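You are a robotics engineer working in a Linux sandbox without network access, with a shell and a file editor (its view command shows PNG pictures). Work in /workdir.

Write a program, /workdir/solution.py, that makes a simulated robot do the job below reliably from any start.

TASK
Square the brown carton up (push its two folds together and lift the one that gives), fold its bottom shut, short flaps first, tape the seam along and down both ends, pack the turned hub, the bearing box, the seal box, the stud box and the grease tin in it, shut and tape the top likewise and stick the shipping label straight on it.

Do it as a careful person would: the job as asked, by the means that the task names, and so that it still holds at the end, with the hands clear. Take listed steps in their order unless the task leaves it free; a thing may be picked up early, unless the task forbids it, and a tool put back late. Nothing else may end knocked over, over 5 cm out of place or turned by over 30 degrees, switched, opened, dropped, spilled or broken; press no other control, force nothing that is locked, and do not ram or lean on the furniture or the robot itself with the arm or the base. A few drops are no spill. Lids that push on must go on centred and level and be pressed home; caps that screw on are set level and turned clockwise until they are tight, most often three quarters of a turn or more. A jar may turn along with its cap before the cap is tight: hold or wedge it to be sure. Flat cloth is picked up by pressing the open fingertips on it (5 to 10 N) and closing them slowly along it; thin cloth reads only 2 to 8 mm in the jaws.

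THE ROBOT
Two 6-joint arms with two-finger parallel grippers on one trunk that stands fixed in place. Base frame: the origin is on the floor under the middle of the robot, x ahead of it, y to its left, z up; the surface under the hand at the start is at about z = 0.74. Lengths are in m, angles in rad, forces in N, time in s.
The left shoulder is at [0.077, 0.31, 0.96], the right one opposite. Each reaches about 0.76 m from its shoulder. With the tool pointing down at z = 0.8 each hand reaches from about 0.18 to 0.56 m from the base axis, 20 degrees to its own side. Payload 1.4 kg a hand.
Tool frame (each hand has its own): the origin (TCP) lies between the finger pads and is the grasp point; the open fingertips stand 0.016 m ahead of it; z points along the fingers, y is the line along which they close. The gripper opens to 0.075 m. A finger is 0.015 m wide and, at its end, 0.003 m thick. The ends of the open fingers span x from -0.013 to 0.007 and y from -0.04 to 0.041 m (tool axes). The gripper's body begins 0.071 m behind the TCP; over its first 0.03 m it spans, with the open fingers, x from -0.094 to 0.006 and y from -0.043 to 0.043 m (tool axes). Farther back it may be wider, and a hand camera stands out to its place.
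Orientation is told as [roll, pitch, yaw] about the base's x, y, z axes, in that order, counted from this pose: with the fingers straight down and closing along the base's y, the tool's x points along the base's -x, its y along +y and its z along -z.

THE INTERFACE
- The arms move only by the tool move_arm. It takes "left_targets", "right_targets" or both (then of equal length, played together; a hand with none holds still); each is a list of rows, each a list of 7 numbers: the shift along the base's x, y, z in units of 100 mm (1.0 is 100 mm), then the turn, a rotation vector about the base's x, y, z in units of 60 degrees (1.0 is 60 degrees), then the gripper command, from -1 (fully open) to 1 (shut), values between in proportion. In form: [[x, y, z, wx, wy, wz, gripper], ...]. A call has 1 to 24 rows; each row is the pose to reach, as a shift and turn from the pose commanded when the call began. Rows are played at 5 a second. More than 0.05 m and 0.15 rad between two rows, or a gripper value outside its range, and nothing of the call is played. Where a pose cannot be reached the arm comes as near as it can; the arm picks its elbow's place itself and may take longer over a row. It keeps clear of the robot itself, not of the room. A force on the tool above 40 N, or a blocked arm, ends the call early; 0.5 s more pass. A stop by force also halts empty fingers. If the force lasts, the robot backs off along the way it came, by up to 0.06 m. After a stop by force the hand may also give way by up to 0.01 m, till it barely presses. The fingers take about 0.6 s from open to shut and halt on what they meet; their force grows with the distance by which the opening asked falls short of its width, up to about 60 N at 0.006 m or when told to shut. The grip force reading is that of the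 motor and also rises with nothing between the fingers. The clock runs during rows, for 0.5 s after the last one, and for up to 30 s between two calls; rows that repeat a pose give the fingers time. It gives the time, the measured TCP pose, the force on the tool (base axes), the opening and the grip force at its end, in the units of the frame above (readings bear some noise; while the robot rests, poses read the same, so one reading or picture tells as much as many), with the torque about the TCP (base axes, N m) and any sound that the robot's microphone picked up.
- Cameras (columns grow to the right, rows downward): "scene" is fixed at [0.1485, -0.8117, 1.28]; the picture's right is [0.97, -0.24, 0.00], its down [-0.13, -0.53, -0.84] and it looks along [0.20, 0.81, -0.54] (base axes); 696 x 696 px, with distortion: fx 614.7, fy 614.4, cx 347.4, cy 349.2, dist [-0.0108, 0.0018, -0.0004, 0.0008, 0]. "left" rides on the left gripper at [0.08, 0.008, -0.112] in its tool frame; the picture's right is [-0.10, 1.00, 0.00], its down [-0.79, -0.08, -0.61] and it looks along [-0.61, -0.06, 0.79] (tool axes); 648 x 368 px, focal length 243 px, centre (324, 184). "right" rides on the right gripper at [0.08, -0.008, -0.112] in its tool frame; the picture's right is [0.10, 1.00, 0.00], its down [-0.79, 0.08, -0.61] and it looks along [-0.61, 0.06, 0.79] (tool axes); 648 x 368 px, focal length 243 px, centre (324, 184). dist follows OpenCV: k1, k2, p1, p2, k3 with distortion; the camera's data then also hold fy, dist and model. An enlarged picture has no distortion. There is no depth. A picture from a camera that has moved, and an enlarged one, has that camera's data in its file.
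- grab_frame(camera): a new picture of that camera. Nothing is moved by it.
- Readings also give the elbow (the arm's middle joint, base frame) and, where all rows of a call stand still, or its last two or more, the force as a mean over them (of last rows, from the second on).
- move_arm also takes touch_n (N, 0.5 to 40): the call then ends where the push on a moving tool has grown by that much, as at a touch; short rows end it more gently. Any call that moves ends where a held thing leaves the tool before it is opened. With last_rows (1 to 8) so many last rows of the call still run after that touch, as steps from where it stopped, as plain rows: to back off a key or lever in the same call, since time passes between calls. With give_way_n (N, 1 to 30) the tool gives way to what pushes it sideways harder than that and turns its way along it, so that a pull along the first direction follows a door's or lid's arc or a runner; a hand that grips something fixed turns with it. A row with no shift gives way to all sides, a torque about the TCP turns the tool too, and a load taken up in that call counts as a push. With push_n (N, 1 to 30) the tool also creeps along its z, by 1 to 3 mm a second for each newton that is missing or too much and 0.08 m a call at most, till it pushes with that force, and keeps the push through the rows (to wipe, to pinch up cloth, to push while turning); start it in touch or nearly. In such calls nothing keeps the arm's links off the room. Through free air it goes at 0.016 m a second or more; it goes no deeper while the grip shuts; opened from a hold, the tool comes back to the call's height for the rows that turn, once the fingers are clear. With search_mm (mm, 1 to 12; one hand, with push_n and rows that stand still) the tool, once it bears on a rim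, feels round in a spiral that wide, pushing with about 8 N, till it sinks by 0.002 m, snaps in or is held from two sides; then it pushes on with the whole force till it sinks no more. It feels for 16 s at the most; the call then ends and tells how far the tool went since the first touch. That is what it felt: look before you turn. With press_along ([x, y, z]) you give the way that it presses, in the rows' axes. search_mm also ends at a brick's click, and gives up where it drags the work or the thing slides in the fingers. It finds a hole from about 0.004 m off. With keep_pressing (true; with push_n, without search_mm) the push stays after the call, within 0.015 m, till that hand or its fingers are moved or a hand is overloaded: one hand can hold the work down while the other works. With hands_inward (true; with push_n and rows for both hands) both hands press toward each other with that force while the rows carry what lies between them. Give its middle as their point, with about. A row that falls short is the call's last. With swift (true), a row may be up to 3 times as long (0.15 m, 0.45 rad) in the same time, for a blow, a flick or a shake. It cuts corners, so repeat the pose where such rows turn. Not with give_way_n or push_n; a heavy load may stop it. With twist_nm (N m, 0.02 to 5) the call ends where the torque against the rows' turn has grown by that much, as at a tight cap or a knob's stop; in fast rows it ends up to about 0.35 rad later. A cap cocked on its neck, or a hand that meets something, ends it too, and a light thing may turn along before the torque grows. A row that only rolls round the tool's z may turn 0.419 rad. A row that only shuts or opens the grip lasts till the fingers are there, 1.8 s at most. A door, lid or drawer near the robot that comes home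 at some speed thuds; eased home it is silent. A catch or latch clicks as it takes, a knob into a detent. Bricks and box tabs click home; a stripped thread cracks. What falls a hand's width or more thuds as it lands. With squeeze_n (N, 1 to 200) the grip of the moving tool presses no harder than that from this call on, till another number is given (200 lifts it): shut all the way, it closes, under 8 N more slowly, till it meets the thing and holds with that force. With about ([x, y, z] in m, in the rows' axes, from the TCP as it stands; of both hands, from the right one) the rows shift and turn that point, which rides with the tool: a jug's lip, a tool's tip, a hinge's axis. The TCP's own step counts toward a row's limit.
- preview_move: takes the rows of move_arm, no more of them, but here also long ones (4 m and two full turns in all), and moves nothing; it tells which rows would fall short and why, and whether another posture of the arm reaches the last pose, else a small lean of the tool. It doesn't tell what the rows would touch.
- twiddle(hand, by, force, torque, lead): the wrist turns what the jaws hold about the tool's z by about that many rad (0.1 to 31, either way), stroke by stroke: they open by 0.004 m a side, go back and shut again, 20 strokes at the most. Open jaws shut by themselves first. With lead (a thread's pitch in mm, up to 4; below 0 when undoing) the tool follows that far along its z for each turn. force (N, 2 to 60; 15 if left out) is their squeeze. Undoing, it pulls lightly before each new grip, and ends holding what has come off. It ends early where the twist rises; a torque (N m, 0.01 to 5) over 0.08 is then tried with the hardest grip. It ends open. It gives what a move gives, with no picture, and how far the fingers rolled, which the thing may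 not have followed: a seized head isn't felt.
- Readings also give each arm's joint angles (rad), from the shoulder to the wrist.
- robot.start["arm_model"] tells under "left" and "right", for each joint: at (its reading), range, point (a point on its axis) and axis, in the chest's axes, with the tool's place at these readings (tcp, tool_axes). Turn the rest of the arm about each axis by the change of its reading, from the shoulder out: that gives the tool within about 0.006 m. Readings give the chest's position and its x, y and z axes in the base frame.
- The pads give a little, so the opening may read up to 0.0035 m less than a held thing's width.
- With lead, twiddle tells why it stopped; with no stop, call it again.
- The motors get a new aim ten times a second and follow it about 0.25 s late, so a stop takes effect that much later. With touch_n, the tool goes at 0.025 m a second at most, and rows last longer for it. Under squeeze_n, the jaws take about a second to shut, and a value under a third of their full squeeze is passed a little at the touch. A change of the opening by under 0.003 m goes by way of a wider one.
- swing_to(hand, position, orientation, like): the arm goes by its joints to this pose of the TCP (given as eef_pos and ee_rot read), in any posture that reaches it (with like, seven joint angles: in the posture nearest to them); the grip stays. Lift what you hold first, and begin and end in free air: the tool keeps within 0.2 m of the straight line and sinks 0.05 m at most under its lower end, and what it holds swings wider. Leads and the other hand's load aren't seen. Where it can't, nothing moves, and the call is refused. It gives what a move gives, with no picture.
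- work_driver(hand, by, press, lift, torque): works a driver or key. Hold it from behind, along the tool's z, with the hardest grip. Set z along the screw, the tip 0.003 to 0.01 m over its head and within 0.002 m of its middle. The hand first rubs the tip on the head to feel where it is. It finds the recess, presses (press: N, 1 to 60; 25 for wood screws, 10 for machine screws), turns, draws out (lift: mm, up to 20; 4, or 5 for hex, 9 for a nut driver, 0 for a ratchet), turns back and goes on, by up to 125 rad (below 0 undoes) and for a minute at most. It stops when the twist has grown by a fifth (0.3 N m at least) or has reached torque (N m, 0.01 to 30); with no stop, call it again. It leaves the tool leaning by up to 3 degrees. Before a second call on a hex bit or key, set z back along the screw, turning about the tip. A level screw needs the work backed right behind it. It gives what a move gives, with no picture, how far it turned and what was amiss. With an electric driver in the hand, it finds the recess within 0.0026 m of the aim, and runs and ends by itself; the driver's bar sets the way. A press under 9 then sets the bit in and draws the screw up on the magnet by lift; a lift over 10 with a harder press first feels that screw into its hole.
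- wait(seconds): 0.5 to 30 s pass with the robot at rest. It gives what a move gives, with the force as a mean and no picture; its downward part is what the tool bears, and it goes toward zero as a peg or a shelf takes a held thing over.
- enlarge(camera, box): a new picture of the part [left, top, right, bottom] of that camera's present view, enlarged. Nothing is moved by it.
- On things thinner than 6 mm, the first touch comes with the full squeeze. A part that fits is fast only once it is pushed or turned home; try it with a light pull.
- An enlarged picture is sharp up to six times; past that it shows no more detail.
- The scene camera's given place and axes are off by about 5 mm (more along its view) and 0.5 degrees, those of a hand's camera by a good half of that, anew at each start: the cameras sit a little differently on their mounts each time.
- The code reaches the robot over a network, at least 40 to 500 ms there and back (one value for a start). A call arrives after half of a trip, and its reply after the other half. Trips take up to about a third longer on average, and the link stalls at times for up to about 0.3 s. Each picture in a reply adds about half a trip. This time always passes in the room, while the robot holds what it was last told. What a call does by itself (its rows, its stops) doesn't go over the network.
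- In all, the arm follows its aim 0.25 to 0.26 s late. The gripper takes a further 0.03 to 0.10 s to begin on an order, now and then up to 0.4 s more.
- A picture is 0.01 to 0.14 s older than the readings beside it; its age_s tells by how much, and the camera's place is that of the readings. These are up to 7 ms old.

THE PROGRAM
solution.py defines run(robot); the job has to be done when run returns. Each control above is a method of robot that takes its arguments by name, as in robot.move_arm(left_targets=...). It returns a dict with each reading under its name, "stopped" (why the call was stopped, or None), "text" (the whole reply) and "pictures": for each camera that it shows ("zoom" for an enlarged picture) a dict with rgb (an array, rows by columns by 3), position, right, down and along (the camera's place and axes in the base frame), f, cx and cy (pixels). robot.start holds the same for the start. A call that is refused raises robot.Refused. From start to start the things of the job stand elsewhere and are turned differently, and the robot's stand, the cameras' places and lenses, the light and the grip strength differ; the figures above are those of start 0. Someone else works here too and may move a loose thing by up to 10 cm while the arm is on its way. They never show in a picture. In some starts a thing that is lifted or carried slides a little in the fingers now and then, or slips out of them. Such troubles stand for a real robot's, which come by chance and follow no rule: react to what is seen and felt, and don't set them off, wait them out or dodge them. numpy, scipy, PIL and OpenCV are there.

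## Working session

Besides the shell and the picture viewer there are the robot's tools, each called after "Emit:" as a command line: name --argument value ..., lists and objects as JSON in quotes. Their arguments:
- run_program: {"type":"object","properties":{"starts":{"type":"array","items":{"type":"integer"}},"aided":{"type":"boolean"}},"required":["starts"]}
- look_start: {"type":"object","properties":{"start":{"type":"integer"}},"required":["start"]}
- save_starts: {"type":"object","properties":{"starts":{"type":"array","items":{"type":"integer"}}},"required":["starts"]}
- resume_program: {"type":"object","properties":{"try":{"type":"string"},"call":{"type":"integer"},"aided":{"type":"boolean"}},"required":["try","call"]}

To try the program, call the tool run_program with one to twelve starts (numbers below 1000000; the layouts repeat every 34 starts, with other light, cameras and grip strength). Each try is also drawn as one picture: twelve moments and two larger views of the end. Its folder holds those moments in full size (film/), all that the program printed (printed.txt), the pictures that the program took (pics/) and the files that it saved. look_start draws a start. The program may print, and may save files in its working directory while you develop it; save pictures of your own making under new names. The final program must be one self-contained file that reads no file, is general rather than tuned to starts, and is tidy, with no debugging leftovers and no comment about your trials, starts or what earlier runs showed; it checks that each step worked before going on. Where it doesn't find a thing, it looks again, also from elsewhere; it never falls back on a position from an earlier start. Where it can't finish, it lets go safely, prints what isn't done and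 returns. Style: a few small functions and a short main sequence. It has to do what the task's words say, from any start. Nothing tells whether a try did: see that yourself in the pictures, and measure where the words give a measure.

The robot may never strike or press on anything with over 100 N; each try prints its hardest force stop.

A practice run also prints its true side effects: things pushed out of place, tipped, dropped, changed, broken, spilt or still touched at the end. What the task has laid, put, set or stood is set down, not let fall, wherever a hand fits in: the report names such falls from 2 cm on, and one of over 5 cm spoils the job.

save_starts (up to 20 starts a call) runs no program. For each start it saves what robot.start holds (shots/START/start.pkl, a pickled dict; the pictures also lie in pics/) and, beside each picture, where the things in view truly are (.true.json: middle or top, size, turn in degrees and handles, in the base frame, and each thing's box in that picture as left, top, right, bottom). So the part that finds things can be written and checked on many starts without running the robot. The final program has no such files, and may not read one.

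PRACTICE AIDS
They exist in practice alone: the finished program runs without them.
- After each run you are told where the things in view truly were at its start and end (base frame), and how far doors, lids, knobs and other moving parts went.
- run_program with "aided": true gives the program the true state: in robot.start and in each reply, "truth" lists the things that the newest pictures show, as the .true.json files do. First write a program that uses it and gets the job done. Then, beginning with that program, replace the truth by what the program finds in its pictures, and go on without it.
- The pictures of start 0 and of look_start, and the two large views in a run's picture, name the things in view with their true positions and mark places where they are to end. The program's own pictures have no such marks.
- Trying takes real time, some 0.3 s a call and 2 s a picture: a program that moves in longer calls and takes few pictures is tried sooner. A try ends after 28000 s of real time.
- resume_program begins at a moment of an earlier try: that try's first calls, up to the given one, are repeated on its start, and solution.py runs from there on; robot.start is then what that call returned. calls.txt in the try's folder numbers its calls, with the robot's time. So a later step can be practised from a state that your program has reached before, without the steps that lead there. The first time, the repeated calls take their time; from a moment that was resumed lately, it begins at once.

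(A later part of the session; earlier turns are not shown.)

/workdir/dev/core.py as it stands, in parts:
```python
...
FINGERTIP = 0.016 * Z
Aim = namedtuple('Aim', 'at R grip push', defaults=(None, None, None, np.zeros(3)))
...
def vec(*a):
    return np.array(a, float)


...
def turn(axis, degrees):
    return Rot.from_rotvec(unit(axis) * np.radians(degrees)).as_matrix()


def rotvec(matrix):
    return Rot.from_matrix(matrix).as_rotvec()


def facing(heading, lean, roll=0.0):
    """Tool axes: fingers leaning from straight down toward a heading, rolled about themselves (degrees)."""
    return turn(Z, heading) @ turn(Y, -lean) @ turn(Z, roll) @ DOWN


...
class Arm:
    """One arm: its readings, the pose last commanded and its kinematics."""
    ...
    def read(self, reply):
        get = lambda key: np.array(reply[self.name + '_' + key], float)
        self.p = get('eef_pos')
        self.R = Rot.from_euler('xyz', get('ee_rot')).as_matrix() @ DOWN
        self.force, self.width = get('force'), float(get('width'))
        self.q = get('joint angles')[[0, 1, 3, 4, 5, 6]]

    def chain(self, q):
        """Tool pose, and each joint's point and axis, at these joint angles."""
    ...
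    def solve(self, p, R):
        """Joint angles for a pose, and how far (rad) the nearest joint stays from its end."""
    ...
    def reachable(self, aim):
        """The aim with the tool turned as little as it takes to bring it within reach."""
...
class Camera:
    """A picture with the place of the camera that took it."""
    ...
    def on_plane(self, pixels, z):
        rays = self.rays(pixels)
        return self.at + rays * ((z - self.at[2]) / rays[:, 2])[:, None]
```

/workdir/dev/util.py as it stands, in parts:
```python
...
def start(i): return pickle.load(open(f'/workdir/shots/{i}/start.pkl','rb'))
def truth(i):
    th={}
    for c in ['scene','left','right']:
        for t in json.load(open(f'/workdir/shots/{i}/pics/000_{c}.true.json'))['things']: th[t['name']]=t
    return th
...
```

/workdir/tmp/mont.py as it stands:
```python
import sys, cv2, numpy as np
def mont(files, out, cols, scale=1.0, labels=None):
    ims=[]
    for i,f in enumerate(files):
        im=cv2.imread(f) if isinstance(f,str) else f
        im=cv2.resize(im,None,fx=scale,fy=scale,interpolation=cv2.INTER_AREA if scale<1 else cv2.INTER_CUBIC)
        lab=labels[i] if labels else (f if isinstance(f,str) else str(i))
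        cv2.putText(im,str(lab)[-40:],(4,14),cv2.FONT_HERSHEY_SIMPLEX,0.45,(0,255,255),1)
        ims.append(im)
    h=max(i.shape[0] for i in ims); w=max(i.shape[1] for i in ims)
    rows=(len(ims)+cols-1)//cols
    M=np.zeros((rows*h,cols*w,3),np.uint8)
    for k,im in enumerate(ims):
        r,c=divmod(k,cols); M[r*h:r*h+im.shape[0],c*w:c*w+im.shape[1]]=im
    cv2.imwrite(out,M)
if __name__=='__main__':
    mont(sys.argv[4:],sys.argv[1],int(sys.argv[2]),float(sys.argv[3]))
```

View /workdir/start0/pics/000_scene.png

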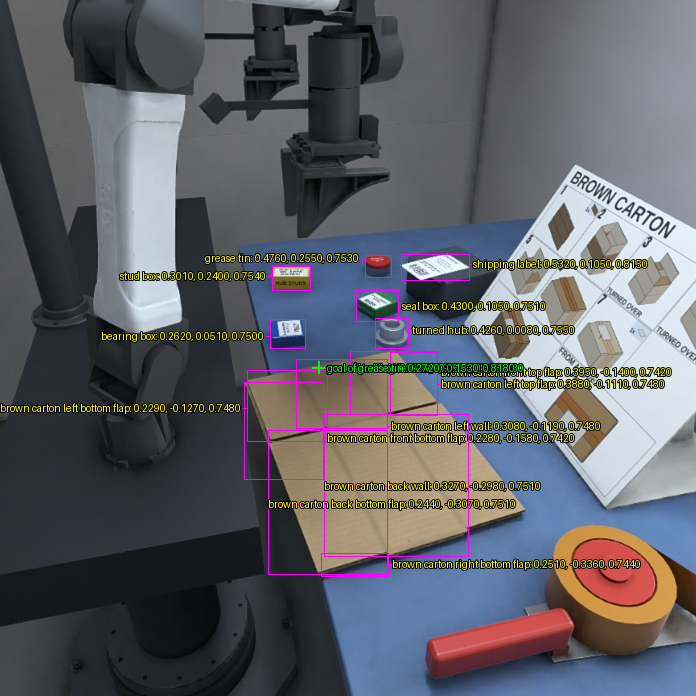

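View /workdir/tmp/lay.png

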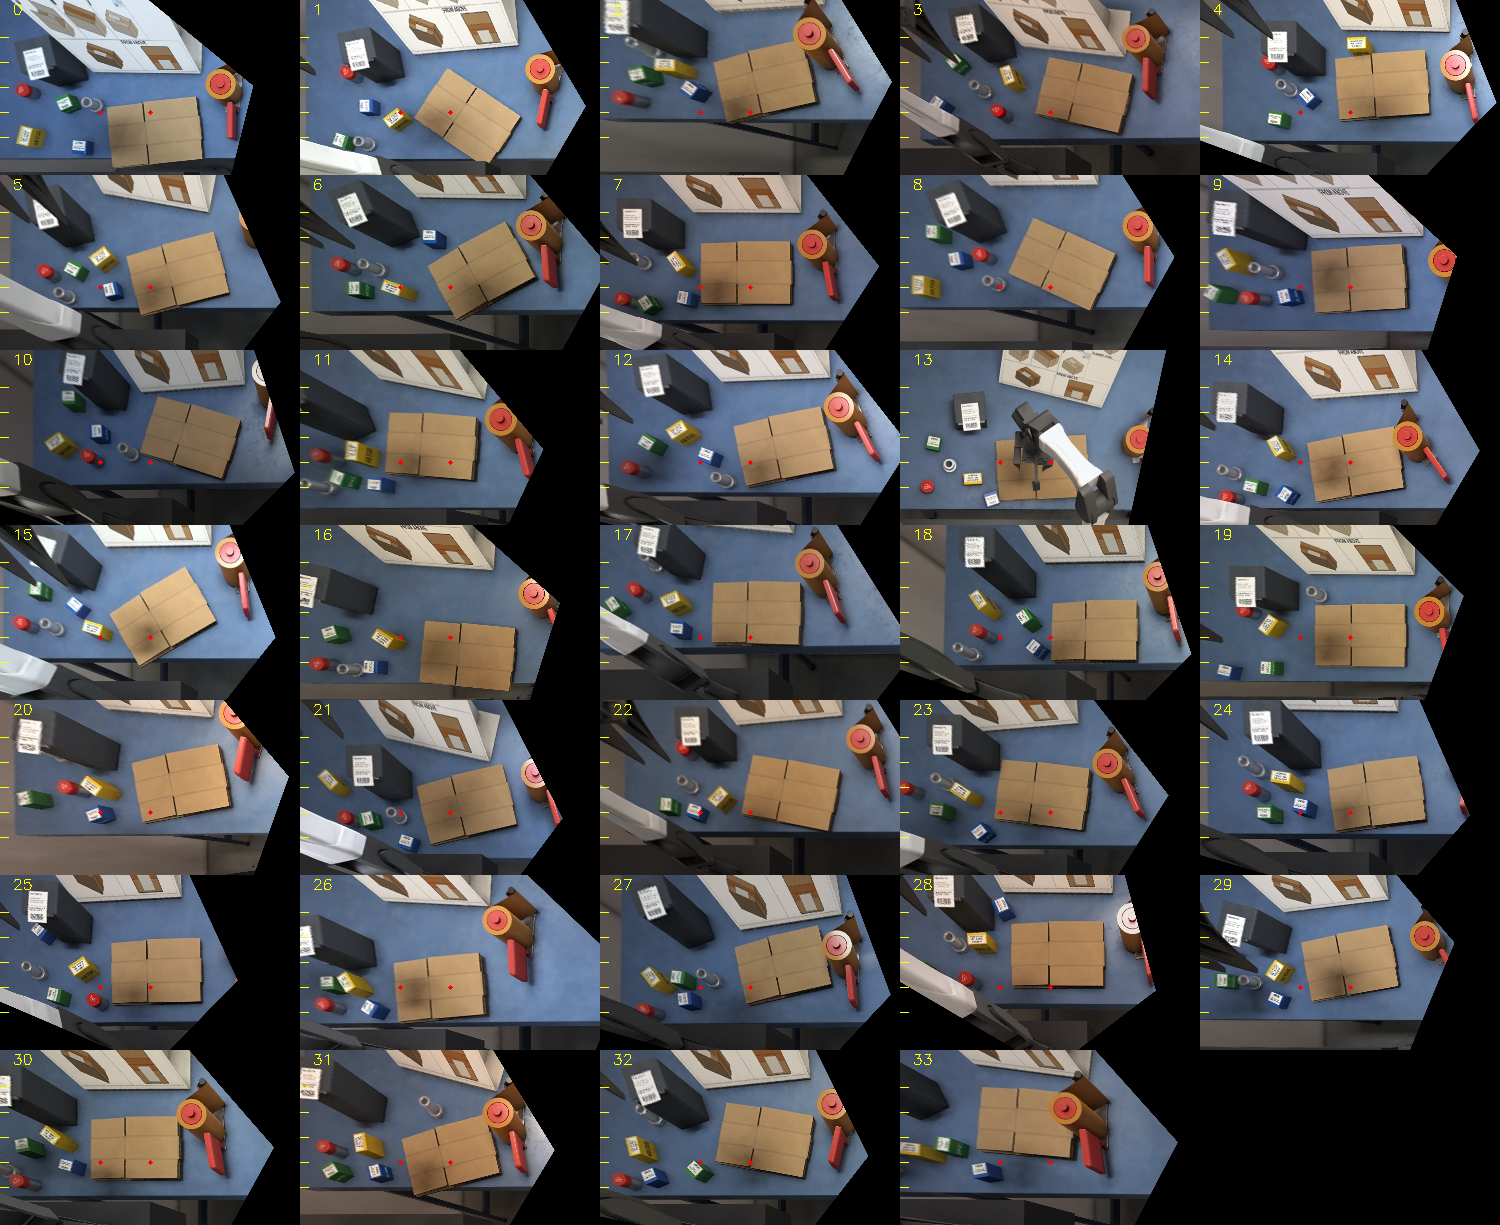

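```bash
cd /workdir; cat dev/util.py; cat tmp/r4.py; python3 - <<'E'
import sys; sys.path.insert(0,'dev')
from util import *
import json,glob
for i in range(34):
    T={}
    for f in glob.glob(f'shots/{i}/pics/*.true.json'):
        j=json.load(open(f)); j=j if isinstance(j,list) else j.get('things',j)
        for t in j: T[t['name']]=t
    g=lambda k: '%4d,%4d'%tuple(round(1000*x) for x in T[k].get('centre',T[k].get('top'))[:2]) if k in T else '    -    '
    print('%2d'%i,'C',g('brown carton'),'%4d'%T['brown carton']['yaw'],'L',g('shipping label'),T.get('shipping label',{}).get('yaw'),'G',g('red tape gun'),T.get('red tape gun',{}).get('yaw'),'|',*[g(k) for k in('turned hub','bearing box','seal box','stud box','grease tin')])
s=start(0); print(s['arm_model']['right']['range'])
E
```

```text
import sys,pickle,json,glob,os
sys.path.insert(0,'/workdir/dev'); sys.path.insert(0,'/workdir/tmp')
import numpy as np, cv2
from mont import mont
np.set_printoptions(precision=3,suppress=True,linewidth=160)
def loadpic(png):
    d=json.load(open(png[:-4]+'.json')); d['rgb']=cv2.imread(png)[:,:,::-1].copy(); return d
def start(i): return pickle.load(open(f'/workdir/shots/{i}/start.pkl','rb'))
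def truth(i):
    th={}
    for c in ['scene','left','right']:
        for t in json.load(open(f'/workdir/shots/{i}/pics/000_{c}.true.json'))['things']: th[t['name']]=t
    return th
def topdown(cam,z=0.74,x=(0.1,0.9),y=(-0.85,0.5),res=0.002):
    xs=np.arange(x[1],x[0],-res); ys=np.arange(y[1],y[0],-res)
    P=np.stack(list(np.meshgrid(xs,ys,indexing='ij'))+[np.full((len(xs),len(ys)),z)],-1)
    uv=cam.project(P).astype(np.float32)
    return cv2.remap(cam.rgb[:,:,::-1].copy(),uv[...,0],uv[...,1],cv2.INTER_LINEAR)
import sys; sys.path.insert(0,'dev')
from util import *
exec(open('dev/core.py').read())
s=start(7); L=Arm('left',s); R=Arm('right',s)
def grasp(beta):
    Rg=facing(0,beta,180); return Rg,Rg.T@vec(.1985,-.0335,0)
def pose(at,d,al,beta):
    rel,tip=grasp(beta); W=turn(Z,d)@turn(Y,al)@turn(X,90)@rel
    return at-W@tip,W
if __name__=='__main__':
  print(R.points, R.limits)
  for beta in (15,-15):
   for top in (.909,.835):
    print('beta',beta,'top',top)
    for x in (.33,.40,.48):
      for y in (-.25,-.15,-.05):
        row=[]
        for d in (0,-20,-40,-60,-80,-100):
            a=turn(Z,d)@X; c=vec(x,y,top)
            m1=max(R.solve(*pose(c+.14*a-.04*Z,d,al,beta))[1] for al in (88,100))
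            def fin(al):
                p,W=pose(c-.13*a-.04*Z,d,al,beta); q,m=R.solve(p,W); pts=R.chain(q)[2]
                return m,pts[3]
            m2=[fin(al) for al in (10,30)]
            row.append('%4d:%5.2f %5.2f %5.2f w(%5.2f,%5.2f)'%(d,m1,m2[0][0],m2[1][0],*m2[1][1][:2]))
        print(x,y,'|'.join(row))
 0 C  311,-149  -84 L  532, 105 -76.0 G     -     None |  426,   8  262,  51  430, 105  301, 240  476, 255
 1 C  422,-203 -124 L  553,  52 -78.0 G     -     None |  276, 132  420, 119  284, 216  367,   0  547, 185
 2 C  491,-215  -77 L  627,  12 -91.0 G     -     None |  625, 142  466, -32  521, 149  546,  28  431, 195
 3 C  506,-262 -104 L  658,  12 -79.0 G     -     None |  505,  71  443, 238  614, 171  546, -56  408, -12
 4 C  474,-267  -86 L  541, -52 -90.0 G     -     None |  462,  17  426, -63  343,  53  619,-265  550,  71
 5 C  426,-245  -76 L  585,  74 -77.0 G     -     None |  355, 107  375, -73  453,  68  492, -43  441, 168
 6 C  432,-272  -62 L  606, -25 -68.0 G     -     None |  476,  66  589,-161  392, 124  387, -35  481, 170
 7 C  450,-125  -90 L  568, 110 -90.0 G     -     None |  490, 199  346,  24  321, 172  478,  40  338, 253
 8 C  517,-201 -115 L  608,  15 -68.0 G     -     None |  406, -18  495, 118  595, 198  390, 242  508,  20
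 9 C  413,-179  -86 L  555,  22 -96.0 G     -     None |  443,  78  345,   4  355, 255  474, 183  337, 118
10 C  520,-295 -108 L  643, -40 -99.0 G     -     None |  431,-128  511,  -4  642, 101  462, 141  408,  18
11 C  467, -60  -95 L  523, 165 -67.0 G     -     None |  296, 289  304,  59  327, 199  419, 117  409, 257
12 C  425,-284  -79 L  599,  -8 -81.0 G     -     None |  307,-131  398, -75  445, 143  485,  16  347, 207
13 C  377, -83  -87 L  555, 121 -84.0 G     -     None |  391, 209  258,  42  476, 271  335, 116  305, 294Traceback (most recent call last):
  File "<stdin>", line 10, in <module>
KeyError: 'brown carton'
```

```bash
cd /workdir; python3 - <<'E'
import sys; sys.path.insert(0,'dev')
from util import *
for i in range(14,34):
    T=truth(i)
    g=lambda k: '%4d,%4d'%tuple(round(1000*x) for x in T[k].get('centre',T[k].get('top'))[:2]) if k in T else '    -    '
    print('%2d'%i,'C',g('brown carton'),T.get('brown carton',{}).get('yaw'),'L',g('shipping label'),T.get('shipping label',{}).get('yaw'),'|',*[g(k) for k in('turned hub','bearing box','seal box','stud box','grease tin')])
s=start(0); print(s['arm_model']['right']['range'])
for i in range(34):
    p=start(i)['pictures']['scene']; print(i,np.round(p['position'],2),round(p['f']),end=' | ')
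print(truth(0).keys()); print(truth(0)['shipping label'])
E
python3 tmp/mont.py tmp/m1.png 4 0.6 $(ls runs/028_start41/pics/*zoom*.png | tail -12)
```

```text
14 C     -     None L  535, 137 -93.0 |  354, 255  268,  36  299, 161  445,  55  254, 247
15 C  438,-192 -60.0 L  621,  76 -107.0 |  430, 167  510,  74  573, 223  415, -11  438, 271
16 C     -     None L  517, 152 -102.0 |  271, 147  281,  67  406, 213  384,   5  292, 250
17 C  494,-157 -92.0 L  664,  57 -102.0 |  690, 173  426,  66  515, 319  525,  75  572, 223
18 C  445,-283 -91.0 L  618, -40 -90.0 |  355, 150  372,-126  487, -94  546,  77  430,  89
19 C  400,-175 -90.0 L  518,  60 -90.0 |  557, -91  255, 256  270,  89  431,  74  488, 173
20 C  499,-267 -80.0 L  599, -15 -97.0 |  631, 130  393, -32  451, 218  490, -50  489,  56
21 C  407,-202 -76.0 L  471,   8 -88.0 |  374, -11  269, -52  356,  95  496, 227  358, 172
22 C  480,-300 -101.0 L  612, -92 -88.0 |  488,  21  382,  -9  405, 100  429,-116  621,  25
23 C     -     None L  584,  57 -91.0 |  505, 188  313,  44  394, 201  455,  97  474, 320
24 C  454,-247 -83.0 L  588, -38 -87.0 |  556, 134  408, -52  382,  78  500,   4  465, 123
25 C  458,-148 -90.0 L  604, 104 -95.0 |  463, 252  614, 219  363, 161  463,  52  339,   3
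26 C  394, -86 -86.0 L  506, 169 -82.0 |  529, 292  315,  90  413, 250  409, 157  327, 258
27 C  478,-260 -78.0 L  613,  17 -71.0 |  436, -49  350,  37  434,  60  426, 148  303, 185
28 C  500,-175 -90.0 L  618,  60 -90.0 |  536, 127  668, -48  427, 252  533,  28  391,  77
29 C  477,-132 -80.0 L  563, 114 -104.0 |  415, 176  345,  73  418, 277  454,  59  512, 245
30 C  450, -75 -90.0 L  568, 160 -90.0 |  363, 356  379,  93  450, 259  480, 133  310, 267
31 C  421,-127 -75.0 L  609, 150 -95.0 |  629,-131  367,  75  372, 240  472, 111  461, 258
32 C  497,-202 -101.0 L  568,  17 -70.0 |  572, 158  331, 149  354, -27  436, 189  313, 247
33 C     -     None L  585, 205 -63.0 |  428, 314  338, -24  430, 102  404, 193  347, 331
[[-2.58309, 3.01942], [-1.53589, 2.05949], [0.0, 0.0], [0.03491, 3.05433], [-1.53589, 1.53589], [0.03491, 3.10669], [-2.05949, 2.05949]]
0 [ 0.15 -0.81  1.28] 615 | 1 [-0.02 -0.82  1.3 ] 538 | 2 [ 0.17 -0.94  1.06] 568 | 3 [-0.71 -1.77  1.71] 912 | 4 [-0.05 -0.85  1.28] 691 | 5 [-0.08 -0.75  1.27] 564 | 6 [-0.06 -1.23  1.25] 898 | 7 [-0.09 -1.04  1.4 ] 912 | 8 [ 0.1  -0.85  1.22] 584 | 9 [ 0.2  -0.92  1.09] 714 | 10 [-0.12 -0.85  1.19] 657 | 11 [ 0.08 -0.85  1.05] 738 | 12 [-0.12 -1.2   1.32] 912 | 13 [-0.01  0.03  2.12] 912 | 14 [ 0.02 -0.82  1.24] 553 | 15 [-0.03 -0.77  1.21] 564 | 16 [ 0.19 -0.9   1.19] 696 | 17 [-0.43 -1.25  1.44] 912 | 18 [-0.12 -0.87  1.1 ] 688 | 19 [ 0.19 -0.85  1.26] 661 | 20 [ 0.22 -0.97  1.06] 584 | 21 [-0.06 -0.76  1.22] 640 | 22 [-0.47 -1.38  1.58] 912 | 23 [-0.09 -1.02  1.29] 912 | 24 [-0.05 -0.8   1.15] 702 | 25 [-0.05 -0.69  1.19] 831 | 26 [-0.15 -1.48  1.32] 912 | 27 [-0.08 -0.87  1.13] 661 | 28 [-0.1  -0.67  1.22] 773 | 29 [ 0.19 -0.79  1.24] 605 | 30 [-0.07 -1.1   1.19] 912 | 31 [ 0.07 -0.8   1.08] 644 | 32 [-0.01 -0.82  1.14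] 678 | 33 [-0.02 -1.12  1.12] 912 | dict_keys(['brown carton', 'turned hub', 'brown carton inside', 'bearing box', 'seal box', 'stud box', 'grease tin', 'shipping label', 'brown carton left bottom flap', 'brown carton left wall', 'brown carton front bottom flap', 'brown carton left top flap', 'brown carton front top flap', 'brown carton back bottom flap', 'brown carton back wall', 'brown carton right bottom flap'])
{'name': 'shipping label', 'centre': [0.532, 0.105, 0.815], 'size': [0.064, 0.1, 0.0], 'yaw': -76.0, 'tilt': 0, 'foot_top_z': [0.814, 0.816]}
```

View /workdir/tmp/m1.png

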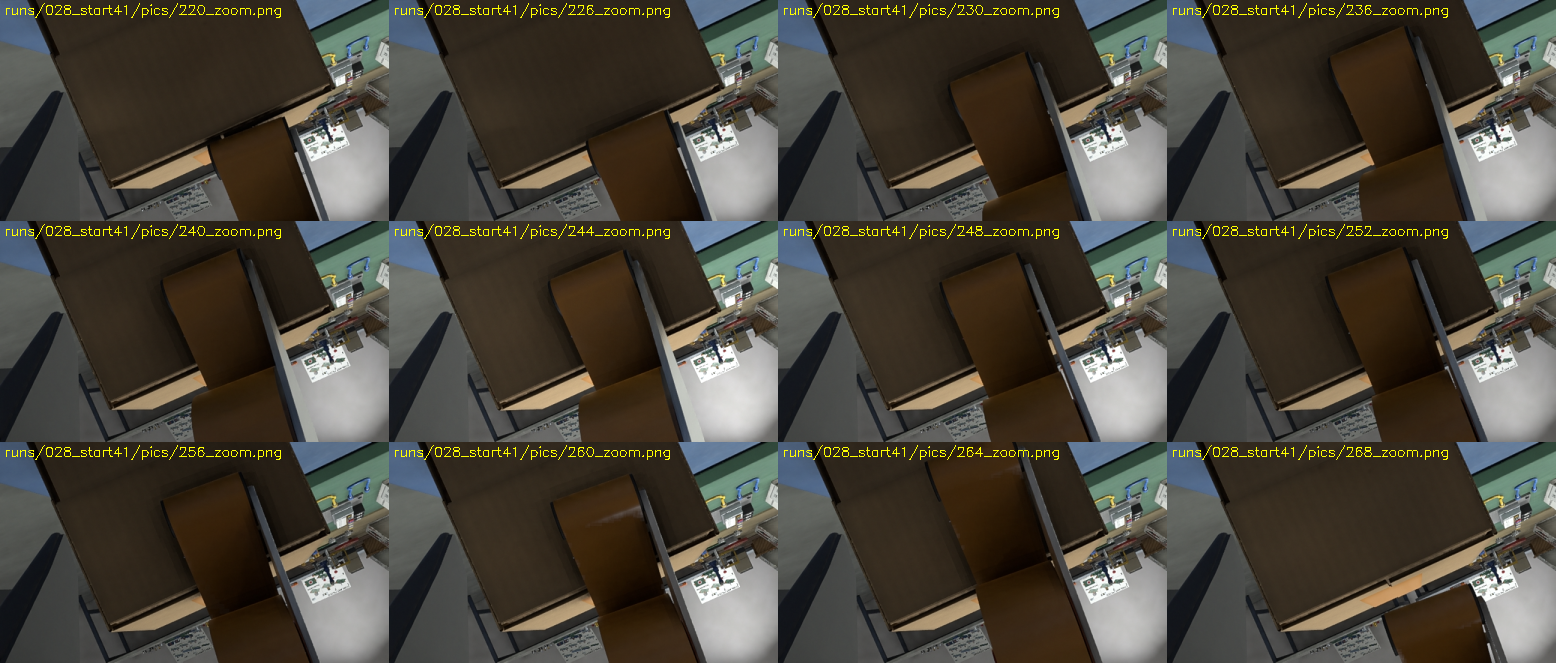

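```bash
cd /workdir
cat > tmp/r6.py <<'E'
import sys; sys.path.insert(0,'dev')
from util import *
exec(open('dev/core.py').read())
s=start(7); L=Arm('left',s); R=Arm('right',s)
def vsolve(arm,p,Rm):
    x,z=Rm[...,0],Rm[...,2]
    w=p-.1665*z-.0437*x-arm.shoulder
    sw=np.arctan2(w[...,1],w[...,0]); out=np.stack([np.cos(sw),np.sin(sw),0*sw],-1)
    dot=lambda a,b:(a*b).sum(-1)
    pitch=np.arctan2(-z[...,2],dot(z,out))
    far,high=dot(w,out)-.0738*np.cos(pitch)-.02,w[...,2]+.0738*np.sin(pitch)
    st=(far**2+high**2-.264**2-.2522**2)/(2*.264*.2522); bend=np.arccos(np.clip(st,-1,1))
    up=np.arctan2(high,far)+np.arctan2(.2522*np.sin(bend),.264+.2522*np.cos(bend))
    side=np.sin(pitch)[...,None]*out+np.cos(pitch)[...,None]*Z; m=np.sign(arm.axes[0,2])
    q=np.stack([m*sw,np.pi/2-up,bend+.2402,pitch+up-bend-.2402,np.pi/2-m*np.arcsin(np.clip(dot(z,np.cross(Z,out)),-1,1)),m*np.arctan2(dot(np.cross(x,side),z),-dot(side,x))],-1)
    room=np.minimum(np.minimum((q-arm.limits[:,0]).min(-1),(arm.limits[:,1]-q).min(-1)),bend-.15)
    return q,np.where(st<1,room,1-st-.15)
HULL=np.array([[x,y,z] for x in(-.094,.006) for y in(-.043,.043) for z in(-.071,-.101)]+[[.098,0,-.112],[.08,.014,-.094],[.08,-.014,-.094],[.08,0,-.13]]+[[-.0437+dx,dy,z] for dx,dy in((.035,0),(-.035,0),(0,.035),(0,-.035)) for z in(-.13,-.19)])-FINGERTIP
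if __name__=='__main__':
  Rs=Rot.random(60000,random_state=1).as_matrix()
  for name,z0,z1 in (('lying->standing',.815,.861),('standing->lying',.861,.815),('lying->upright',.815,.80)):
   for sense in (1,-1):
    for d in (-90,-60):
     a=turn(Z,d)@X; row=[]
     for cx,cy in ((.36,-.1),(.42,0),(.42,-.15),(.48,0),(.48,-.15)):
      res=[]
      for arm,sg in ((L,1),(R,-1)):
        e=sg*a; ok=((Rs@HULL.T).transpose(0,2,1)@e).max(1)<-.012; ok&=Rs[:,:,2]@e>.45; R0=Rs[ok]
        best=np.ones(len(R0))*9
        for th in range(0,91,15):
            Rm=turn(-a,sense*th)@R0; z=z0+(z1-z0)*th/90+.05*np.sin(np.radians(2*th)); tip=vec(cx,cy,z)-.105*e
            room=vsolve(arm,tip-Rm@FINGERTIP,Rm)[1]; low=(Rm@HULL.T)[:,2].min(1)+z-.75
            best=np.minimum(best,np.where(low>0,room,-1))
        res.append(best.max())
      row.append('%5.2f/%5.2f'%tuple(res))
     print(name,'top away' if sense>0 else 'top near',d,*row)
E
python3 tmp/r6.py
```

```text
lying->standing top away -90  0.46/ 0.30  0.39/ 0.38  0.50/ 0.21  0.38/ 0.37  0.46/ 0.13
lying->standing top away -60  0.52/ 0.04  0.42/-0.11  0.68/-0.19  0.53/-0.37  0.71/-0.57
lying->standing top near -90  0.50/ 0.34  0.48/ 0.47  0.57/ 0.32  0.46/ 0.45  0.47/ 0.23
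lying->standing top near -60  0.60/ 0.16  0.44/ 0.07  0.72/ 0.01  0.54/-0.22  0.80/-0.19
standing->lying top away -90  0.49/ 0.35  0.48/ 0.48  0.59/ 0.33  0.44/ 0.43  0.51/ 0.25
standing->lying top away -60  0.57/ 0.14  0.46/ 0.08  0.73/-0.01  0.57/-0.22  0.77/-0.22
standing->lying top near -90  0.46/ 0.30  0.35/ 0.39  0.46/ 0.22  0.37/ 0.37  0.46/ 0.14
standing->lying top near -60  0.58/ 0.01  0.40/-0.03  0.72/-0.23  0.50/-0.32  0.80/-0.49
lying->upright top away -90  0.46/ 0.36  0.40/ 0.38  0.52/ 0.27  0.37/ 0.35  0.46/ 0.21
lying->upright top away -60  0.52/ 0.09  0.39/ 0.04  0.68/-0.15  0.53/-0.37  0.71/-0.55
lying->upright top near -90  0.48/ 0.37  0.40/ 0.39  0.49/ 0.25  0.37/ 0.38  0.44/ 0.17
lying->upright top near -60  0.56/ 0.05  0.42/-0.01  0.72/-0.20  0.53/-0.50  0.78/-0.62
```

```bash
cd /workdir; cat > tmp/r7.py <<'E'
exec(open('tmp/r6.py').read().split("if __name__")[0])
def hlr(Rm):
    z=Rm[:,2]; h=np.degrees(np.arctan2(z[1],z[0])); l=np.degrees(np.arccos(-z[2])); M=facing(h,l).T@Rm
    r=-np.degrees(np.arctan2(M[1,0],M[0,0])); assert np.allclose(facing(h,l,r),Rm,atol=1e-6); return '(%4d,%3d,%4d)'%(h,l,r)
Rs=Rot.random(300000,random_state=1).as_matrix()
if __name__=='__main__':
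 for name,tot,z0,z1,lift in (('quarter',90,.815,.861,.05),('half',180,.861,.80,.06),('half',180,.861,.80,.15)):
   for sense in (1,-1):
    for d in (-90,-105):
     a=turn(Z,d)@X; print(name,lift,'top away' if sense>0 else 'top near',d)
     for cx,cy in ((.38,-.1),(.46,0),(.46,-.15)):
      res=[]
      for arm,sg in ((L,1),(R,-1)):
        e=sg*a; ok=((Rs@HULL.T).transpose(0,2,1)@e).max(1)<-.012; ok&=Rs[:,:,2]@e>.45; R0=Rs[ok]
        best=np.ones(len(R0))*9
        for th in range(0,tot+1,15):
            Rm=turn(-a,sense*th)@R0; z=z0+(z1-z0)*th/tot+lift*np.sin(np.pi*th/tot); tip=vec(cx,cy,z)-.105*e
            room=vsolve(arm,tip-Rm@FINGERTIP,Rm)[1]; low=(Rm@HULL.T)[:,2].min(1)+z-.75
            best=np.minimum(best,np.where(low>0,room,-1))
        k=best.argmax(); res.append('%5.2f %s->%s'%(best[k],hlr(R0[k]),hlr(turn(-a,sense*tot)@R0[k])))
      print('   ',cx,cy,*res)
E
python3 tmp/r7.py
```

```text
quarter 0.05 top away -90
    0.38 -0.1  0.47 ( -59, 65,  85)->(-118, 62,-170)  0.29 (  57, 78,-117)->( 103, 58, 145)
    0.46 0  0.38 ( -67, 80,  97)->(-100, 67,-168)  0.39 (  65, 78,-106)->( 102, 66, 158)
    0.46 -0.15  0.49 ( -57, 73,  65)->(-109, 59, 166)  0.17 (  57, 86,-104)->(  94, 57, 162)
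quarter 0.05 top away -105
    0.38 -0.1  0.38 ( -82, 79, 111)->(-116, 68,-154)  0.37 (  55, 72,-109)->(  92, 71, 154)
    0.46 0  0.14 ( -73, 87, 106)->(-107, 58,-161)  0.47 (  43, 66, -52)->( 101, 61,-156)
    0.46 -0.15  0.35 ( -81, 84,  97)->(-110, 66,-170)  0.34 (  48, 79, -98)->(  86, 64, 166)
quarter 0.05 top near -90
    0.38 -0.1  0.52 (-118, 58, 157)->( -55, 66,  51)  0.37 ( 107, 54, 162)->(  53, 75, -96)
    0.46 0  0.46 (-103, 62,-166)->( -61, 78,  96)  0.47 ( 101, 62,-155)->(  61, 79, -59)
    0.46 -0.15  0.57 (-110, 55, 171)->( -53, 73,  69)  0.28 ( 100, 48, 153)->(  48, 82,-109)
quarter 0.05 top near -105
    0.38 -0.1  0.45 (-115, 62, 141)->( -77, 80,  46)  0.35 (  94, 71, 174)->(  55, 71, -89)
    0.46 0  0.24 (-110, 53,-154)->( -67, 85, 111)  0.50 ( 105, 61, 166)->(  43, 63, -88)
    0.46 -0.15  0.39 (-108, 62, 173)->( -77, 87,  82)  0.42 (  89, 60, 155)->(  44, 77,-107)
half 0.06 top away -90
    0.38 -0.1 -0.23 ( -91, 88, -90)->( -88, 91,  89) -0.42 (  69, 90, -97)->( 110, 89,  82)
    0.46 0 -0.15 ( -88, 90, -89)->( -91, 89,  90) -0.11 (  90, 90,  94)->(  89, 89, -85)
    0.46 -0.15  0.12 ( -89, 88, -92)->( -90, 91,  87) -0.46 (  58, 92, -86)->( 121, 87,  93)
half 0.06 top away -105
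    0.38 -0.1 -0.18 (-105, 89,-107)->(-104, 90,  72) -0.51 (  63, 90, -93)->(  86, 89,  86)
    0.46 0 -0.37 ( -98, 86, 109)->(-111, 93, -70) -0.30 (  78, 88, 114)->(  71, 91, -65)
    0.46 -0.15  0.04 (-105, 89,-107)->(-104, 90,  72) -0.33 (  64, 90, -90)->(  85, 89,  89)
half 0.06 top near -90
    0.38 -0.1 -0.26 ( -91, 92, 119)->( -88, 87, -60) -0.49 ( 111, 89, 116)->(  68, 90, -63)
    0.46 0 -0.19 ( -94, 88, -98)->( -85, 91,  81) -0.14 (  93, 88, 109)->(  86, 91, -70)
    0.46 -0.15  0.09 ( -91, 93, 103)->( -88, 86, -76) -0.34 ( 111,102, 118)->(  68, 77, -61)
half 0.06 top near -105
    0.38 -0.1 -0.19 (-109, 88,-113)->(-100, 91,  66) -0.58 (  85, 89, 108)->(  64, 90, -71)
    0.46 0 -0.32 (-114, 96, -80)->( -95, 83,  99) -0.29 (  71, 92, -93)->(  78, 87,  86)
    0.46 -0.15  0.02 (-106, 89,  90)->(-103, 90, -89) -0.42 (  85, 89, 108)->(  64, 90, -71)
half 0.15 top away -90
    0.38 -0.1 -0.23 ( -91, 88, -90)->( -88, 91,  89) -0.42 (  69, 90, -97)->( 110, 89,  82)
    0.46 0 -0.15 ( -88, 90, -89)->( -91, 89,  90) -0.11 (  90, 90,  94)->(  89, 89, -85)
    0.46 -0.15  0.12 ( -94, 88, -98)->( -85, 91,  81) -0.56 (  49, 95,-108)->( 130, 84,  71)
half 0.15 top away -105
    0.38 -0.1 -0.03 (-105, 89,-107)->(-104, 90,  72) -0.51 (  63, 90, -93)->(  86, 89,  86)
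    0.46 0 -0.45 ( -95, 87,  97)->(-114, 92, -82) -0.27 (  79, 89, 114)->(  70, 90, -65)
    0.46 -0.15  0.04 (-105, 89,-107)->(-104, 90,  72) -0.33 (  64, 90, -90)->(  85, 89,  89)
half 0.15 top near -90
    0.38 -0.1 -0.23 ( -85, 92,  96)->( -94, 87, -83) -0.49 ( 111, 89, 116)->(  68, 90, -63)
    0.46 0 -0.19 ( -94, 88, -98)->( -85, 91,  81) -0.14 (  93, 88, 109)->(  86, 91, -70)
    0.46 -0.15  0.11 ( -85, 92,  96)->( -94, 87, -83) -0.34 ( 112,109,  98)->(  67, 70, -81)
half 0.15 top near -105
    0.38 -0.1 -0.19 (-109, 88,-113)->(-100, 91,  66) -0.58 (  85, 89, 108)->(  64, 90, -71)
    0.46 0 -0.30 ( -95, 96,  79)->(-114, 83,-100) -0.27 (  70, 91,-107)->(  79, 88,  72)
    0.46 -0.15  0.02 (-106, 89,  90)->(-103, 90, -89) -0.42 (  85, 89, 108)->(  64, 90, -71)
```

```bash
cd /workdir; cat > tmp/r8.py <<'E'
exec(open('tmp/r7.py').read().split("Rs=Rot")[0])
def sincos(d): return np.sin(np.radians(d)),np.cos(np.radians(d))
def hand(w):
    return np.array([(-.0437,0,-.1665,.04),(-.0437,0,-.125,.035),(.08,0,-.112,.02),(.04,0,-.115,.012)]+[(x,y,-.086,.022) for x in(-.075,-.015) for y in(-.025,.025)]
      +[(x,s*w,z,r) for s in(-1,1) for x,z,r in((-.003,.006,.01),(-.015,-.022,.018),(-.032,-.05,.028))])
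GUN=np.array([(.037+.03*np.cos(t),.0085+.03*np.sin(t),0,.03) for t in np.arange(8)*np.pi/4]+[(.1415,-.0505,z,.015) for z in(-.015,.015)]+[(.12,-.025,0,.028)]+[(u,-.017,0,.019) for u in(-.14,-.11,-.08,-.05)])
rel=facing(0,15,180); gtip=rel.T@vec(.1985,-.0335,0)
def balls(arm,tip_at,Rm,tip,w=0.0,gun=False):
    p=tip_at-Rm@tip; q,room=arm.solve(p,Rm); P=arm.chain(q)[2]; H=hand(w)
    B=[np.c_[p+H[:,:3]@Rm.T,H[:,3]]]
    for i,j,n in((1,2,6),(2,3,6),(3,4,2)): B.append(np.c_[np.linspace(P[i],P[j],n),np.full(n,.04)])
    if gun: B.append(np.c_[tip_at+(GUN[:,:3]-vec(.1415,-.0505,0))@(Rm@rel.T).T,GUN[:,3]])
    return np.vstack(B),room
def gap(A,B): return (np.linalg.norm(A[:,None,:3]-B[None,:,:3],axis=2)-A[:,None,3]-B[None,:,3]).min()
W=lambda d,al: turn(Z,d)@turn(Y,al)@turn(X,90)@rel
def relax(arm,at,Rm,tip=FINGERTIP):
    arm.tip=tip; R2=arm.reachable(Aim(at,Rm)).R; return np.degrees(np.linalg.norm(rotvec(R2@Rm.T)))
if __name__=='__main__':
 for top in (.909,.835):
  print('top',top)
  for cx in (.35,.42,.48):
   for cy in (-.22,-.15,-.08):
    row=[]
    for d in (-35,-50,-65,-80):
        a=turn(Z,d)@X; n=np.cross(Z,a); c=vec(cx,cy,top)
        m1=R.solve(c+.125*a-.04*Z-W(d,90)@gtip,W(d,90))[1]
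        best=(-9,)
        for al in (15,30):
            G=[balls(R,c+u*a+z*Z,W(d,al),gtip,.01,True) for u,z in((-.125,.005),(-.12,-.045))]
            m2=min(g[1] for g in G)
            if m2<.03 and al==15: continue
            for u in (-.04,.02,.07):
              for h in (-50,-70,-90,-110):
                for l in (25,40,55,70):
                    B,room=balls(L,c+u*a+.058*n,facing(h,l,0),FINGERTIP)
                    if room>.05: best=max(best,(min(gap(B,g[0]) for g in G),m2,al,u,h,l))
        row.append('%d: %5.2f %5.2f g%4.0f a%d u%3.0f h%4d l%d'%(d,m1,best[1],best[0]*1000,best[2],best[3]*1000,*best[4:]) if best[0]>-9 else '%d: none'%d)
    print(cx,cy,' | '.join(row))
E
time python3 tmp/r8.py
```

```text
top 0.909
0.35 -0.22 -35:  0.31  0.12 g 161 a15 u 70 h-110 l70 | -50:  0.45  0.26 g  89 a30 u 20 h-110 l70 | -65:  0.63  0.13 g  46 a15 u-40 h-110 l70 | -80:  0.65  0.08 g -15 a15 u-40 h -90 l70
0.35 -0.15 -35:  0.46  0.25 g 145 a15 u 70 h-110 l70 | -50:  0.64  0.30 g  66 a30 u-40 h-110 l70 | -65:  0.72  0.22 g  23 a30 u-40 h -90 l55 | -80:  0.59  0.14 g -32 a30 u-40 h -70 l55
0.35 -0.08 -35:  0.64  0.44 g 101 a30 u 20 h-110 l70 | -50:  0.85  0.33 g  29 a30 u-40 h -90 l70 | -65:  0.68  0.22 g  -2 a30 u-40 h -70 l55 | -80:  0.58 -0.17 g -40 a30 u-40 h -50 l40
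0.42 -0.22 -35:  0.35  0.11 g 125 a30 u 70 h -90 l70 | -50:  0.52  0.31 g  68 a15 u 20 h -90 l70 | -65:  0.73  0.31 g  29 a15 u-40 h -90 l55 | -80:  0.79  0.21 g -18 a15 u-40 h -70 l55
0.42 -0.15 -35:  0.49  0.31 g 119 a30 u 20 h-110 l70 | -50:  0.69  0.40 g  49 a15 u-40 h -90 l70 | -65:  0.91  0.29 g  23 a15 u-40 h -90 l70 | -80:  0.73  0.18 g -13 a15 u 70 h -50 l70
0.42 -0.08 -35:  0.64  0.57 g  79 a30 u 20 h-110 l70 | -50:  0.87  0.50 g  32 a30 u-40 h -90 l70 | -65:  0.88  0.35 g  -5 a30 u-40 h -90 l70 | -80:  0.73  0.22 g -29 a30 u 20 h -50 l55
0.48 -0.22 -35:  0.38  0.11 g  92 a30 u 20 h -90 l70 | -50:  0.57  0.25 g  49 a15 u-40 h -90 l70 | -65:  0.79  0.46 g  11 a15 u-40 h -90 l70 | -80:  0.97  0.33 g -20 a15 u 20 h -50 l70
0.48 -0.15 -35:  0.50  0.16 g  96 a15 u 20 h -90 l70 | -50:  0.71  0.40 g  49 a15 u-40 h -90 l70 | -65:  0.96  0.42 g  11 a15 u-40 h -90 l70 | -80:  0.91  0.28 g -17 a15 u 20 h -50 l70
0.48 -0.08 -35:  0.64  0.58 g  70 a30 u-40 h-110 l70 | -50:  0.87  0.54 g  27 a15 u-40 h -90 l70 | -65:  1.09  0.46 g -25 a30 u-40 h -70 l55 | -80:  0.91 -0.16 g -32 a30 u-40 h -70 l55
top 0.835
0.35 -0.22 -35:  0.31  0.04 g 161 a15 u 70 h-110 l70 | -50:  0.45  0.16 g 104 a15 u 20 h-110 l70 | -65:  0.58  0.13 g  57 a15 u-40 h-110 l70 | -80:  0.38  0.08 g  11 a15 u-40 h -90 l55
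0.35 -0.15 -35:  0.46  0.28 g 147 a30 u 70 h-110 l70 | -50:  0.64  0.21 g  71 a15 u 20 h -90 l70 | -65:  0.46  0.22 g  33 a30 u-40 h-110 l70 | -80:  0.31  0.06 g -18 a15 u-40 h -70 l55
0.35 -0.08 -35:  0.64  0.44 g 102 a30 u 20 h-110 l70 | -50:  0.62  0.33 g  32 a30 u-40 h -90 l55 | -65:  0.43  0.22 g  -2 a30 u-40 h -70 l55 | -80:  0.31  0.13 g -33 a30 u-40 h -50 l40
0.42 -0.22 -35:  0.35 -0.07 g 125 a30 u 70 h -90 l70 | -50:  0.52  0.31 g  68 a30 u 20 h -90 l70 | -65:  0.73  0.29 g  45 a15 u-40 h-110 l70 | -80:  0.56  0.21 g   4 a15 u-40 h -90 l55
0.42 -0.15 -35:  0.49  0.21 g 119 a30 u 20 h-110 l70 | -50:  0.69  0.17 g  68 a15 u 20 h -90 l70 | -65:  0.69  0.29 g  29 a15 u-40 h -90 l55 | -80:  0.49  0.18 g   8 a15 u 70 h -50 l70
0.42 -0.08 -35:  0.64  0.04 g  85 a15 u 20 h -90 l70 | -50:  0.87  0.50 g  43 a30 u-40 h -90 l70 | -65:  0.66  0.35 g  -4 a30 u-40 h -90 l70 | -80:  0.49  0.14 g  12 a15 u-40 h -90 l55
0.48 -0.22 -35:  0.38 -0.05 g  92 a30 u 20 h -90 l70 | -50:  0.57  0.26 g  45 a30 u-40 h -90 l70 | -65:  0.79  0.26 g  28 a15 u-40 h -90 l55 | -80:  0.76  0.33 g -17 a15 u 20 h -50 l70
0.48 -0.15 -35:  0.50  0.17 g  94 a30 u 70 h -90 l70 | -50:  0.71  0.13 g  57 a15 u 20 h -90 l70 | -65:  0.92  0.42 g  23 a15 u-40 h -90 l70 | -80:  0.69  0.28 g   6 a15 u 70 h -50 l70
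0.48 -0.08 -35:  0.64  0.32 g  72 a30 u 20 h -90 l70 | -50:  0.87  0.36 g  48 a15 u-40 h -90 l70 | -65:  0.89  0.38 g   1 a15 u-40 h -70 l55 | -80:  0.69  0.31 g -12 a30 u-40 h -70 l40
real	0m2.405s
user	0m2.490s
sys	0m0.063s
```

```bash
cd /workdir; cat > tmp/r9.py <<'E'
exec(open('tmp/r7.py').read().split("Rs=Rot")[0])
def best(arm,sg,A,B,roll):
    fam=[(l,r,p) for l in(55,65,75) for r in(0,180) for p in range(-180,180,10)]
    a0=turn(Z,A[3])@X; R0=np.array([turn(a0,p)@facing(A[3]+(sg<0)*180,l,r) for l,r,p in fam]); m=np.full(len(fam),9.)
    for t in np.linspace(0,1,7):
        P=np.array(A)*(1-t)+np.array(B)*t; a=turn(Z,P[3])@X; Rm=turn(-a,roll*t)@turn(Z,P[3]-A[3])@R0
        c=P[:3]+Z*(.04*np.sin(np.pi*t) if roll else 0)
        for gapp in ((.105,.135) if t in(0,1) else (.105,)):
            room=vsolve(arm,c-sg*gapp*a-Rm@FINGERTIP,Rm)[1]; low=(Rm@HULL.T)[:,2].min(1)+c[2]-.775
            m=np.minimum(m,np.where(low>0,room,-1))
    k=m.argmax(); return '%5.2f %-16s'%(m[k],fam[k])
for x in (.37,.52):
  for y in (-.3,-.2,-.07):
    for d in (-90,-100,-110):
        A=(x,y,.815,d); B=(x-.03,max(y,-.2),.861,d)
        print('first',x,y,d,best(L,1,A,B,90),best(R,-1,A,B,90))
for x in (.33,.48):
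    S2=(x,-.2,.861,-48)
    for S1 in ((x,-.2,-100),(x,-.1,-90),(x,-.15,-80)):
      st=(*S1[:2],.861,S1[2]); ly=(*S1[:2],.815,S1[2]); up=(*S1[:2],.80,S1[2]); u2=(x,-.2,.80,-48)
      for nm,A,B,r in (('turn',st,S2,0),('flip1 away',S2,ly,90),('flip2 away',ly,up,90),('flip1 near',S2,ly,-90),('flip2 near',ly,u2,-90),('turn low',up,u2,0)):
        print(x,S1[1:],nm,best(L,1,A,B,r),best(R,-1,A,B,r))
c=Camera(start(0)['pictures']['scene'])
for z in (.85,.89): print(c.on_plane([(232,545),(205,197)],z))
E
python3 tmp/r9.py
```

```text
first 0.37 -0.3 -90  0.44 (55, 0, 50)      -0.63 (55, 180, 10)   
first 0.37 -0.3 -100  0.48 (55, 0, 60)      -0.45 (55, 180, 10)   
first 0.37 -0.3 -110  0.36 (65, 0, 70)      -0.28 (55, 180, 10)   
first 0.37 -0.2 -90  0.40 (55, 0, 50)      -0.62 (55, 0, 30)     
first 0.37 -0.2 -100  0.34 (55, 0, 50)      -0.43 (55, 0, 30)     
first 0.37 -0.2 -110  0.23 (65, 0, 60)      -0.15 (55, 0, 40)     
first 0.37 -0.07 -90  0.24 (65, 0, 40)       0.01 (55, 0, 60)     
first 0.37 -0.07 -100  0.12 (55, 0, 60)       0.06 (65, 0, 40)     
first 0.37 -0.07 -110  0.07 (65, 0, 70)       0.03 (65, 0, 20)     
first 0.52 -0.3 -90  0.45 (65, 0, 70)      -0.84 (55, 180, 10)   
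first 0.52 -0.3 -100  0.28 (75, 0, 80)      -0.23 (55, 0, 80)     
first 0.52 -0.3 -110 -0.65 (75, 0, 80)       0.13 (55, 0, 70)     
first 0.52 -0.2 -90  0.38 (65, 0, 60)      -0.33 (55, 0, 70)     
first 0.52 -0.2 -100  0.28 (75, 0, 80)      -0.07 (55, 0, 80)     
first 0.52 -0.2 -110 -0.65 (75, 0, 80)       0.07 (65, 0, 70)     
first 0.52 -0.07 -90  0.24 (65, 0, 60)       0.05 (65, 0, 80)     
first 0.52 -0.07 -100  0.09 (65, 0, 80)       0.13 (75, 0, 60)     
first 0.52 -0.07 -110 -0.60 (55, 0, 80)       0.26 (65, 0, 50)     
0.33 (-0.2, -100) turn  0.77 (55, 0, 10)      -0.34 (55, 180, 20)   
0.33 (-0.2, -100) flip1 away  0.42 (55, 0, 50)      -0.70 (55, 180, 80)   
0.33 (-0.2, -100) flip2 away  0.42 (55, 0, 50)      -0.57 (55, 0, 30)     
0.33 (-0.2, -100) flip1 near  0.50 (55, 0, -50)     -0.72 (55, 0, -60)    
0.33 (-0.2, -100) flip2 near  0.42 (55, 0, -40)     -0.84 (55, 0, -80)    
0.33 (-0.2, -100) turn low  0.72 (55, 0, 10)      -0.51 (55, 0, -20)    
0.33 (-0.1, -90) turn  0.64 (55, 0, -10)     -0.34 (55, 180, 20)   
0.33 (-0.1, -90) flip1 away  0.42 (55, 0, 50)      -0.70 (55, 180, 80)   
0.33 (-0.1, -90) flip2 away  0.26 (55, 0, 30)      -0.10 (55, 0, 40)     
0.33 (-0.1, -90) flip1 near  0.32 (55, 0, -60)     -0.51 (55, 0, -30)    
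0.33 (-0.1, -90) flip2 near  0.42 (55, 0, -40)     -0.84 (55, 0, -80)    
0.33 (-0.1, -90) turn low  0.61 (55, 0, -10)     -0.51 (55, 0, -20)    
0.33 (-0.15, -80) turn  0.67 (55, 0, -10)     -0.34 (55, 180, 20)   
0.33 (-0.15, -80) flip1 away  0.49 (55, 0, 50)      -0.70 (55, 180, 80)   
0.33 (-0.15, -80) flip2 away  0.32 (55, 0, 40)      -0.66 (55, 0, 30)     
0.33 (-0.15, -80) flip1 near  0.37 (55, 0, -60)     -0.72 (55, 0, -60)    
0.33 (-0.15, -80) flip2 near  0.49 (55, 0, -40)     -0.94 (55, 0, -80)    
0.33 (-0.15, -80) turn low  0.61 (55, 0, -10)     -0.51 (55, 0, -20)    
0.48 (-0.2, -100) turn  0.86 (55, 0, 40)      -0.81 (55, 0, 90)     
0.48 (-0.2, -100) flip1 away  0.21 (65, 0, 80)      -0.67 (55, 0, 50)     
0.48 (-0.2, -100) flip2 away -0.16 (55, 0, 80)      -0.03 (55, 0, 70)     
0.48 (-0.2, -100) flip1 near  0.86 (55, 0, -50)     -1.00 (55, 0, -180)   
0.48 (-0.2, -100) flip2 near -0.73 (55, 0, -30)     -0.67 (55, 0, -40)    
0.48 (-0.2, -100) turn low  0.80 (55, 0, 30)      -0.82 (55, 0, 30)     
0.48 (-0.1, -90) turn  0.82 (55, 0, 30)      -0.69 (55, 0, 80)     
0.48 (-0.1, -90) flip1 away  0.54 (55, 0, 70)      -0.67 (55, 0, 50)     
0.48 (-0.1, -90) flip2 away  0.30 (55, 0, 60)      -0.04 (55, 0, 70)     
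0.48 (-0.1, -90) flip1 near  0.81 (55, 0, -50)     -1.00 (55, 0, -180)   
0.48 (-0.1, -90) flip2 near  0.26 (55, 0, -30)     -0.67 (55, 0, -40)    
0.48 (-0.1, -90) turn low  0.81 (55, 0, 30)      -0.79 (55, 0, 30)     
0.48 (-0.15, -80) turn  0.99 (55, 0, 20)      -0.81 (55, 0, 80)     
0.48 (-0.15, -80) flip1 away  0.61 (55, 0, 70)      -0.66 (55, 0, 60)     
0.48 (-0.15, -80) flip2 away  0.43 (55, 0, 50)      -0.45 (55, 0, 80)     
0.48 (-0.15, -80) flip1 near  0.76 (55, 0, -60)     -1.00 (55, 0, -180)   
0.48 (-0.15, -80) flip2 near  0.53 (55, 0, -30)     -0.66 (55, 0, -30)    
0.48 (-0.15, -80) turn low  0.95 (55, 0, 20)      -0.79 (55, 0, 30)     
[[ 0.137 -0.446  0.85 ]
 [ 0.161  0.469  0.85 ]]
[[ 0.138 -0.48   0.89 ]
 [ 0.16   0.35   0.89 ]]
```

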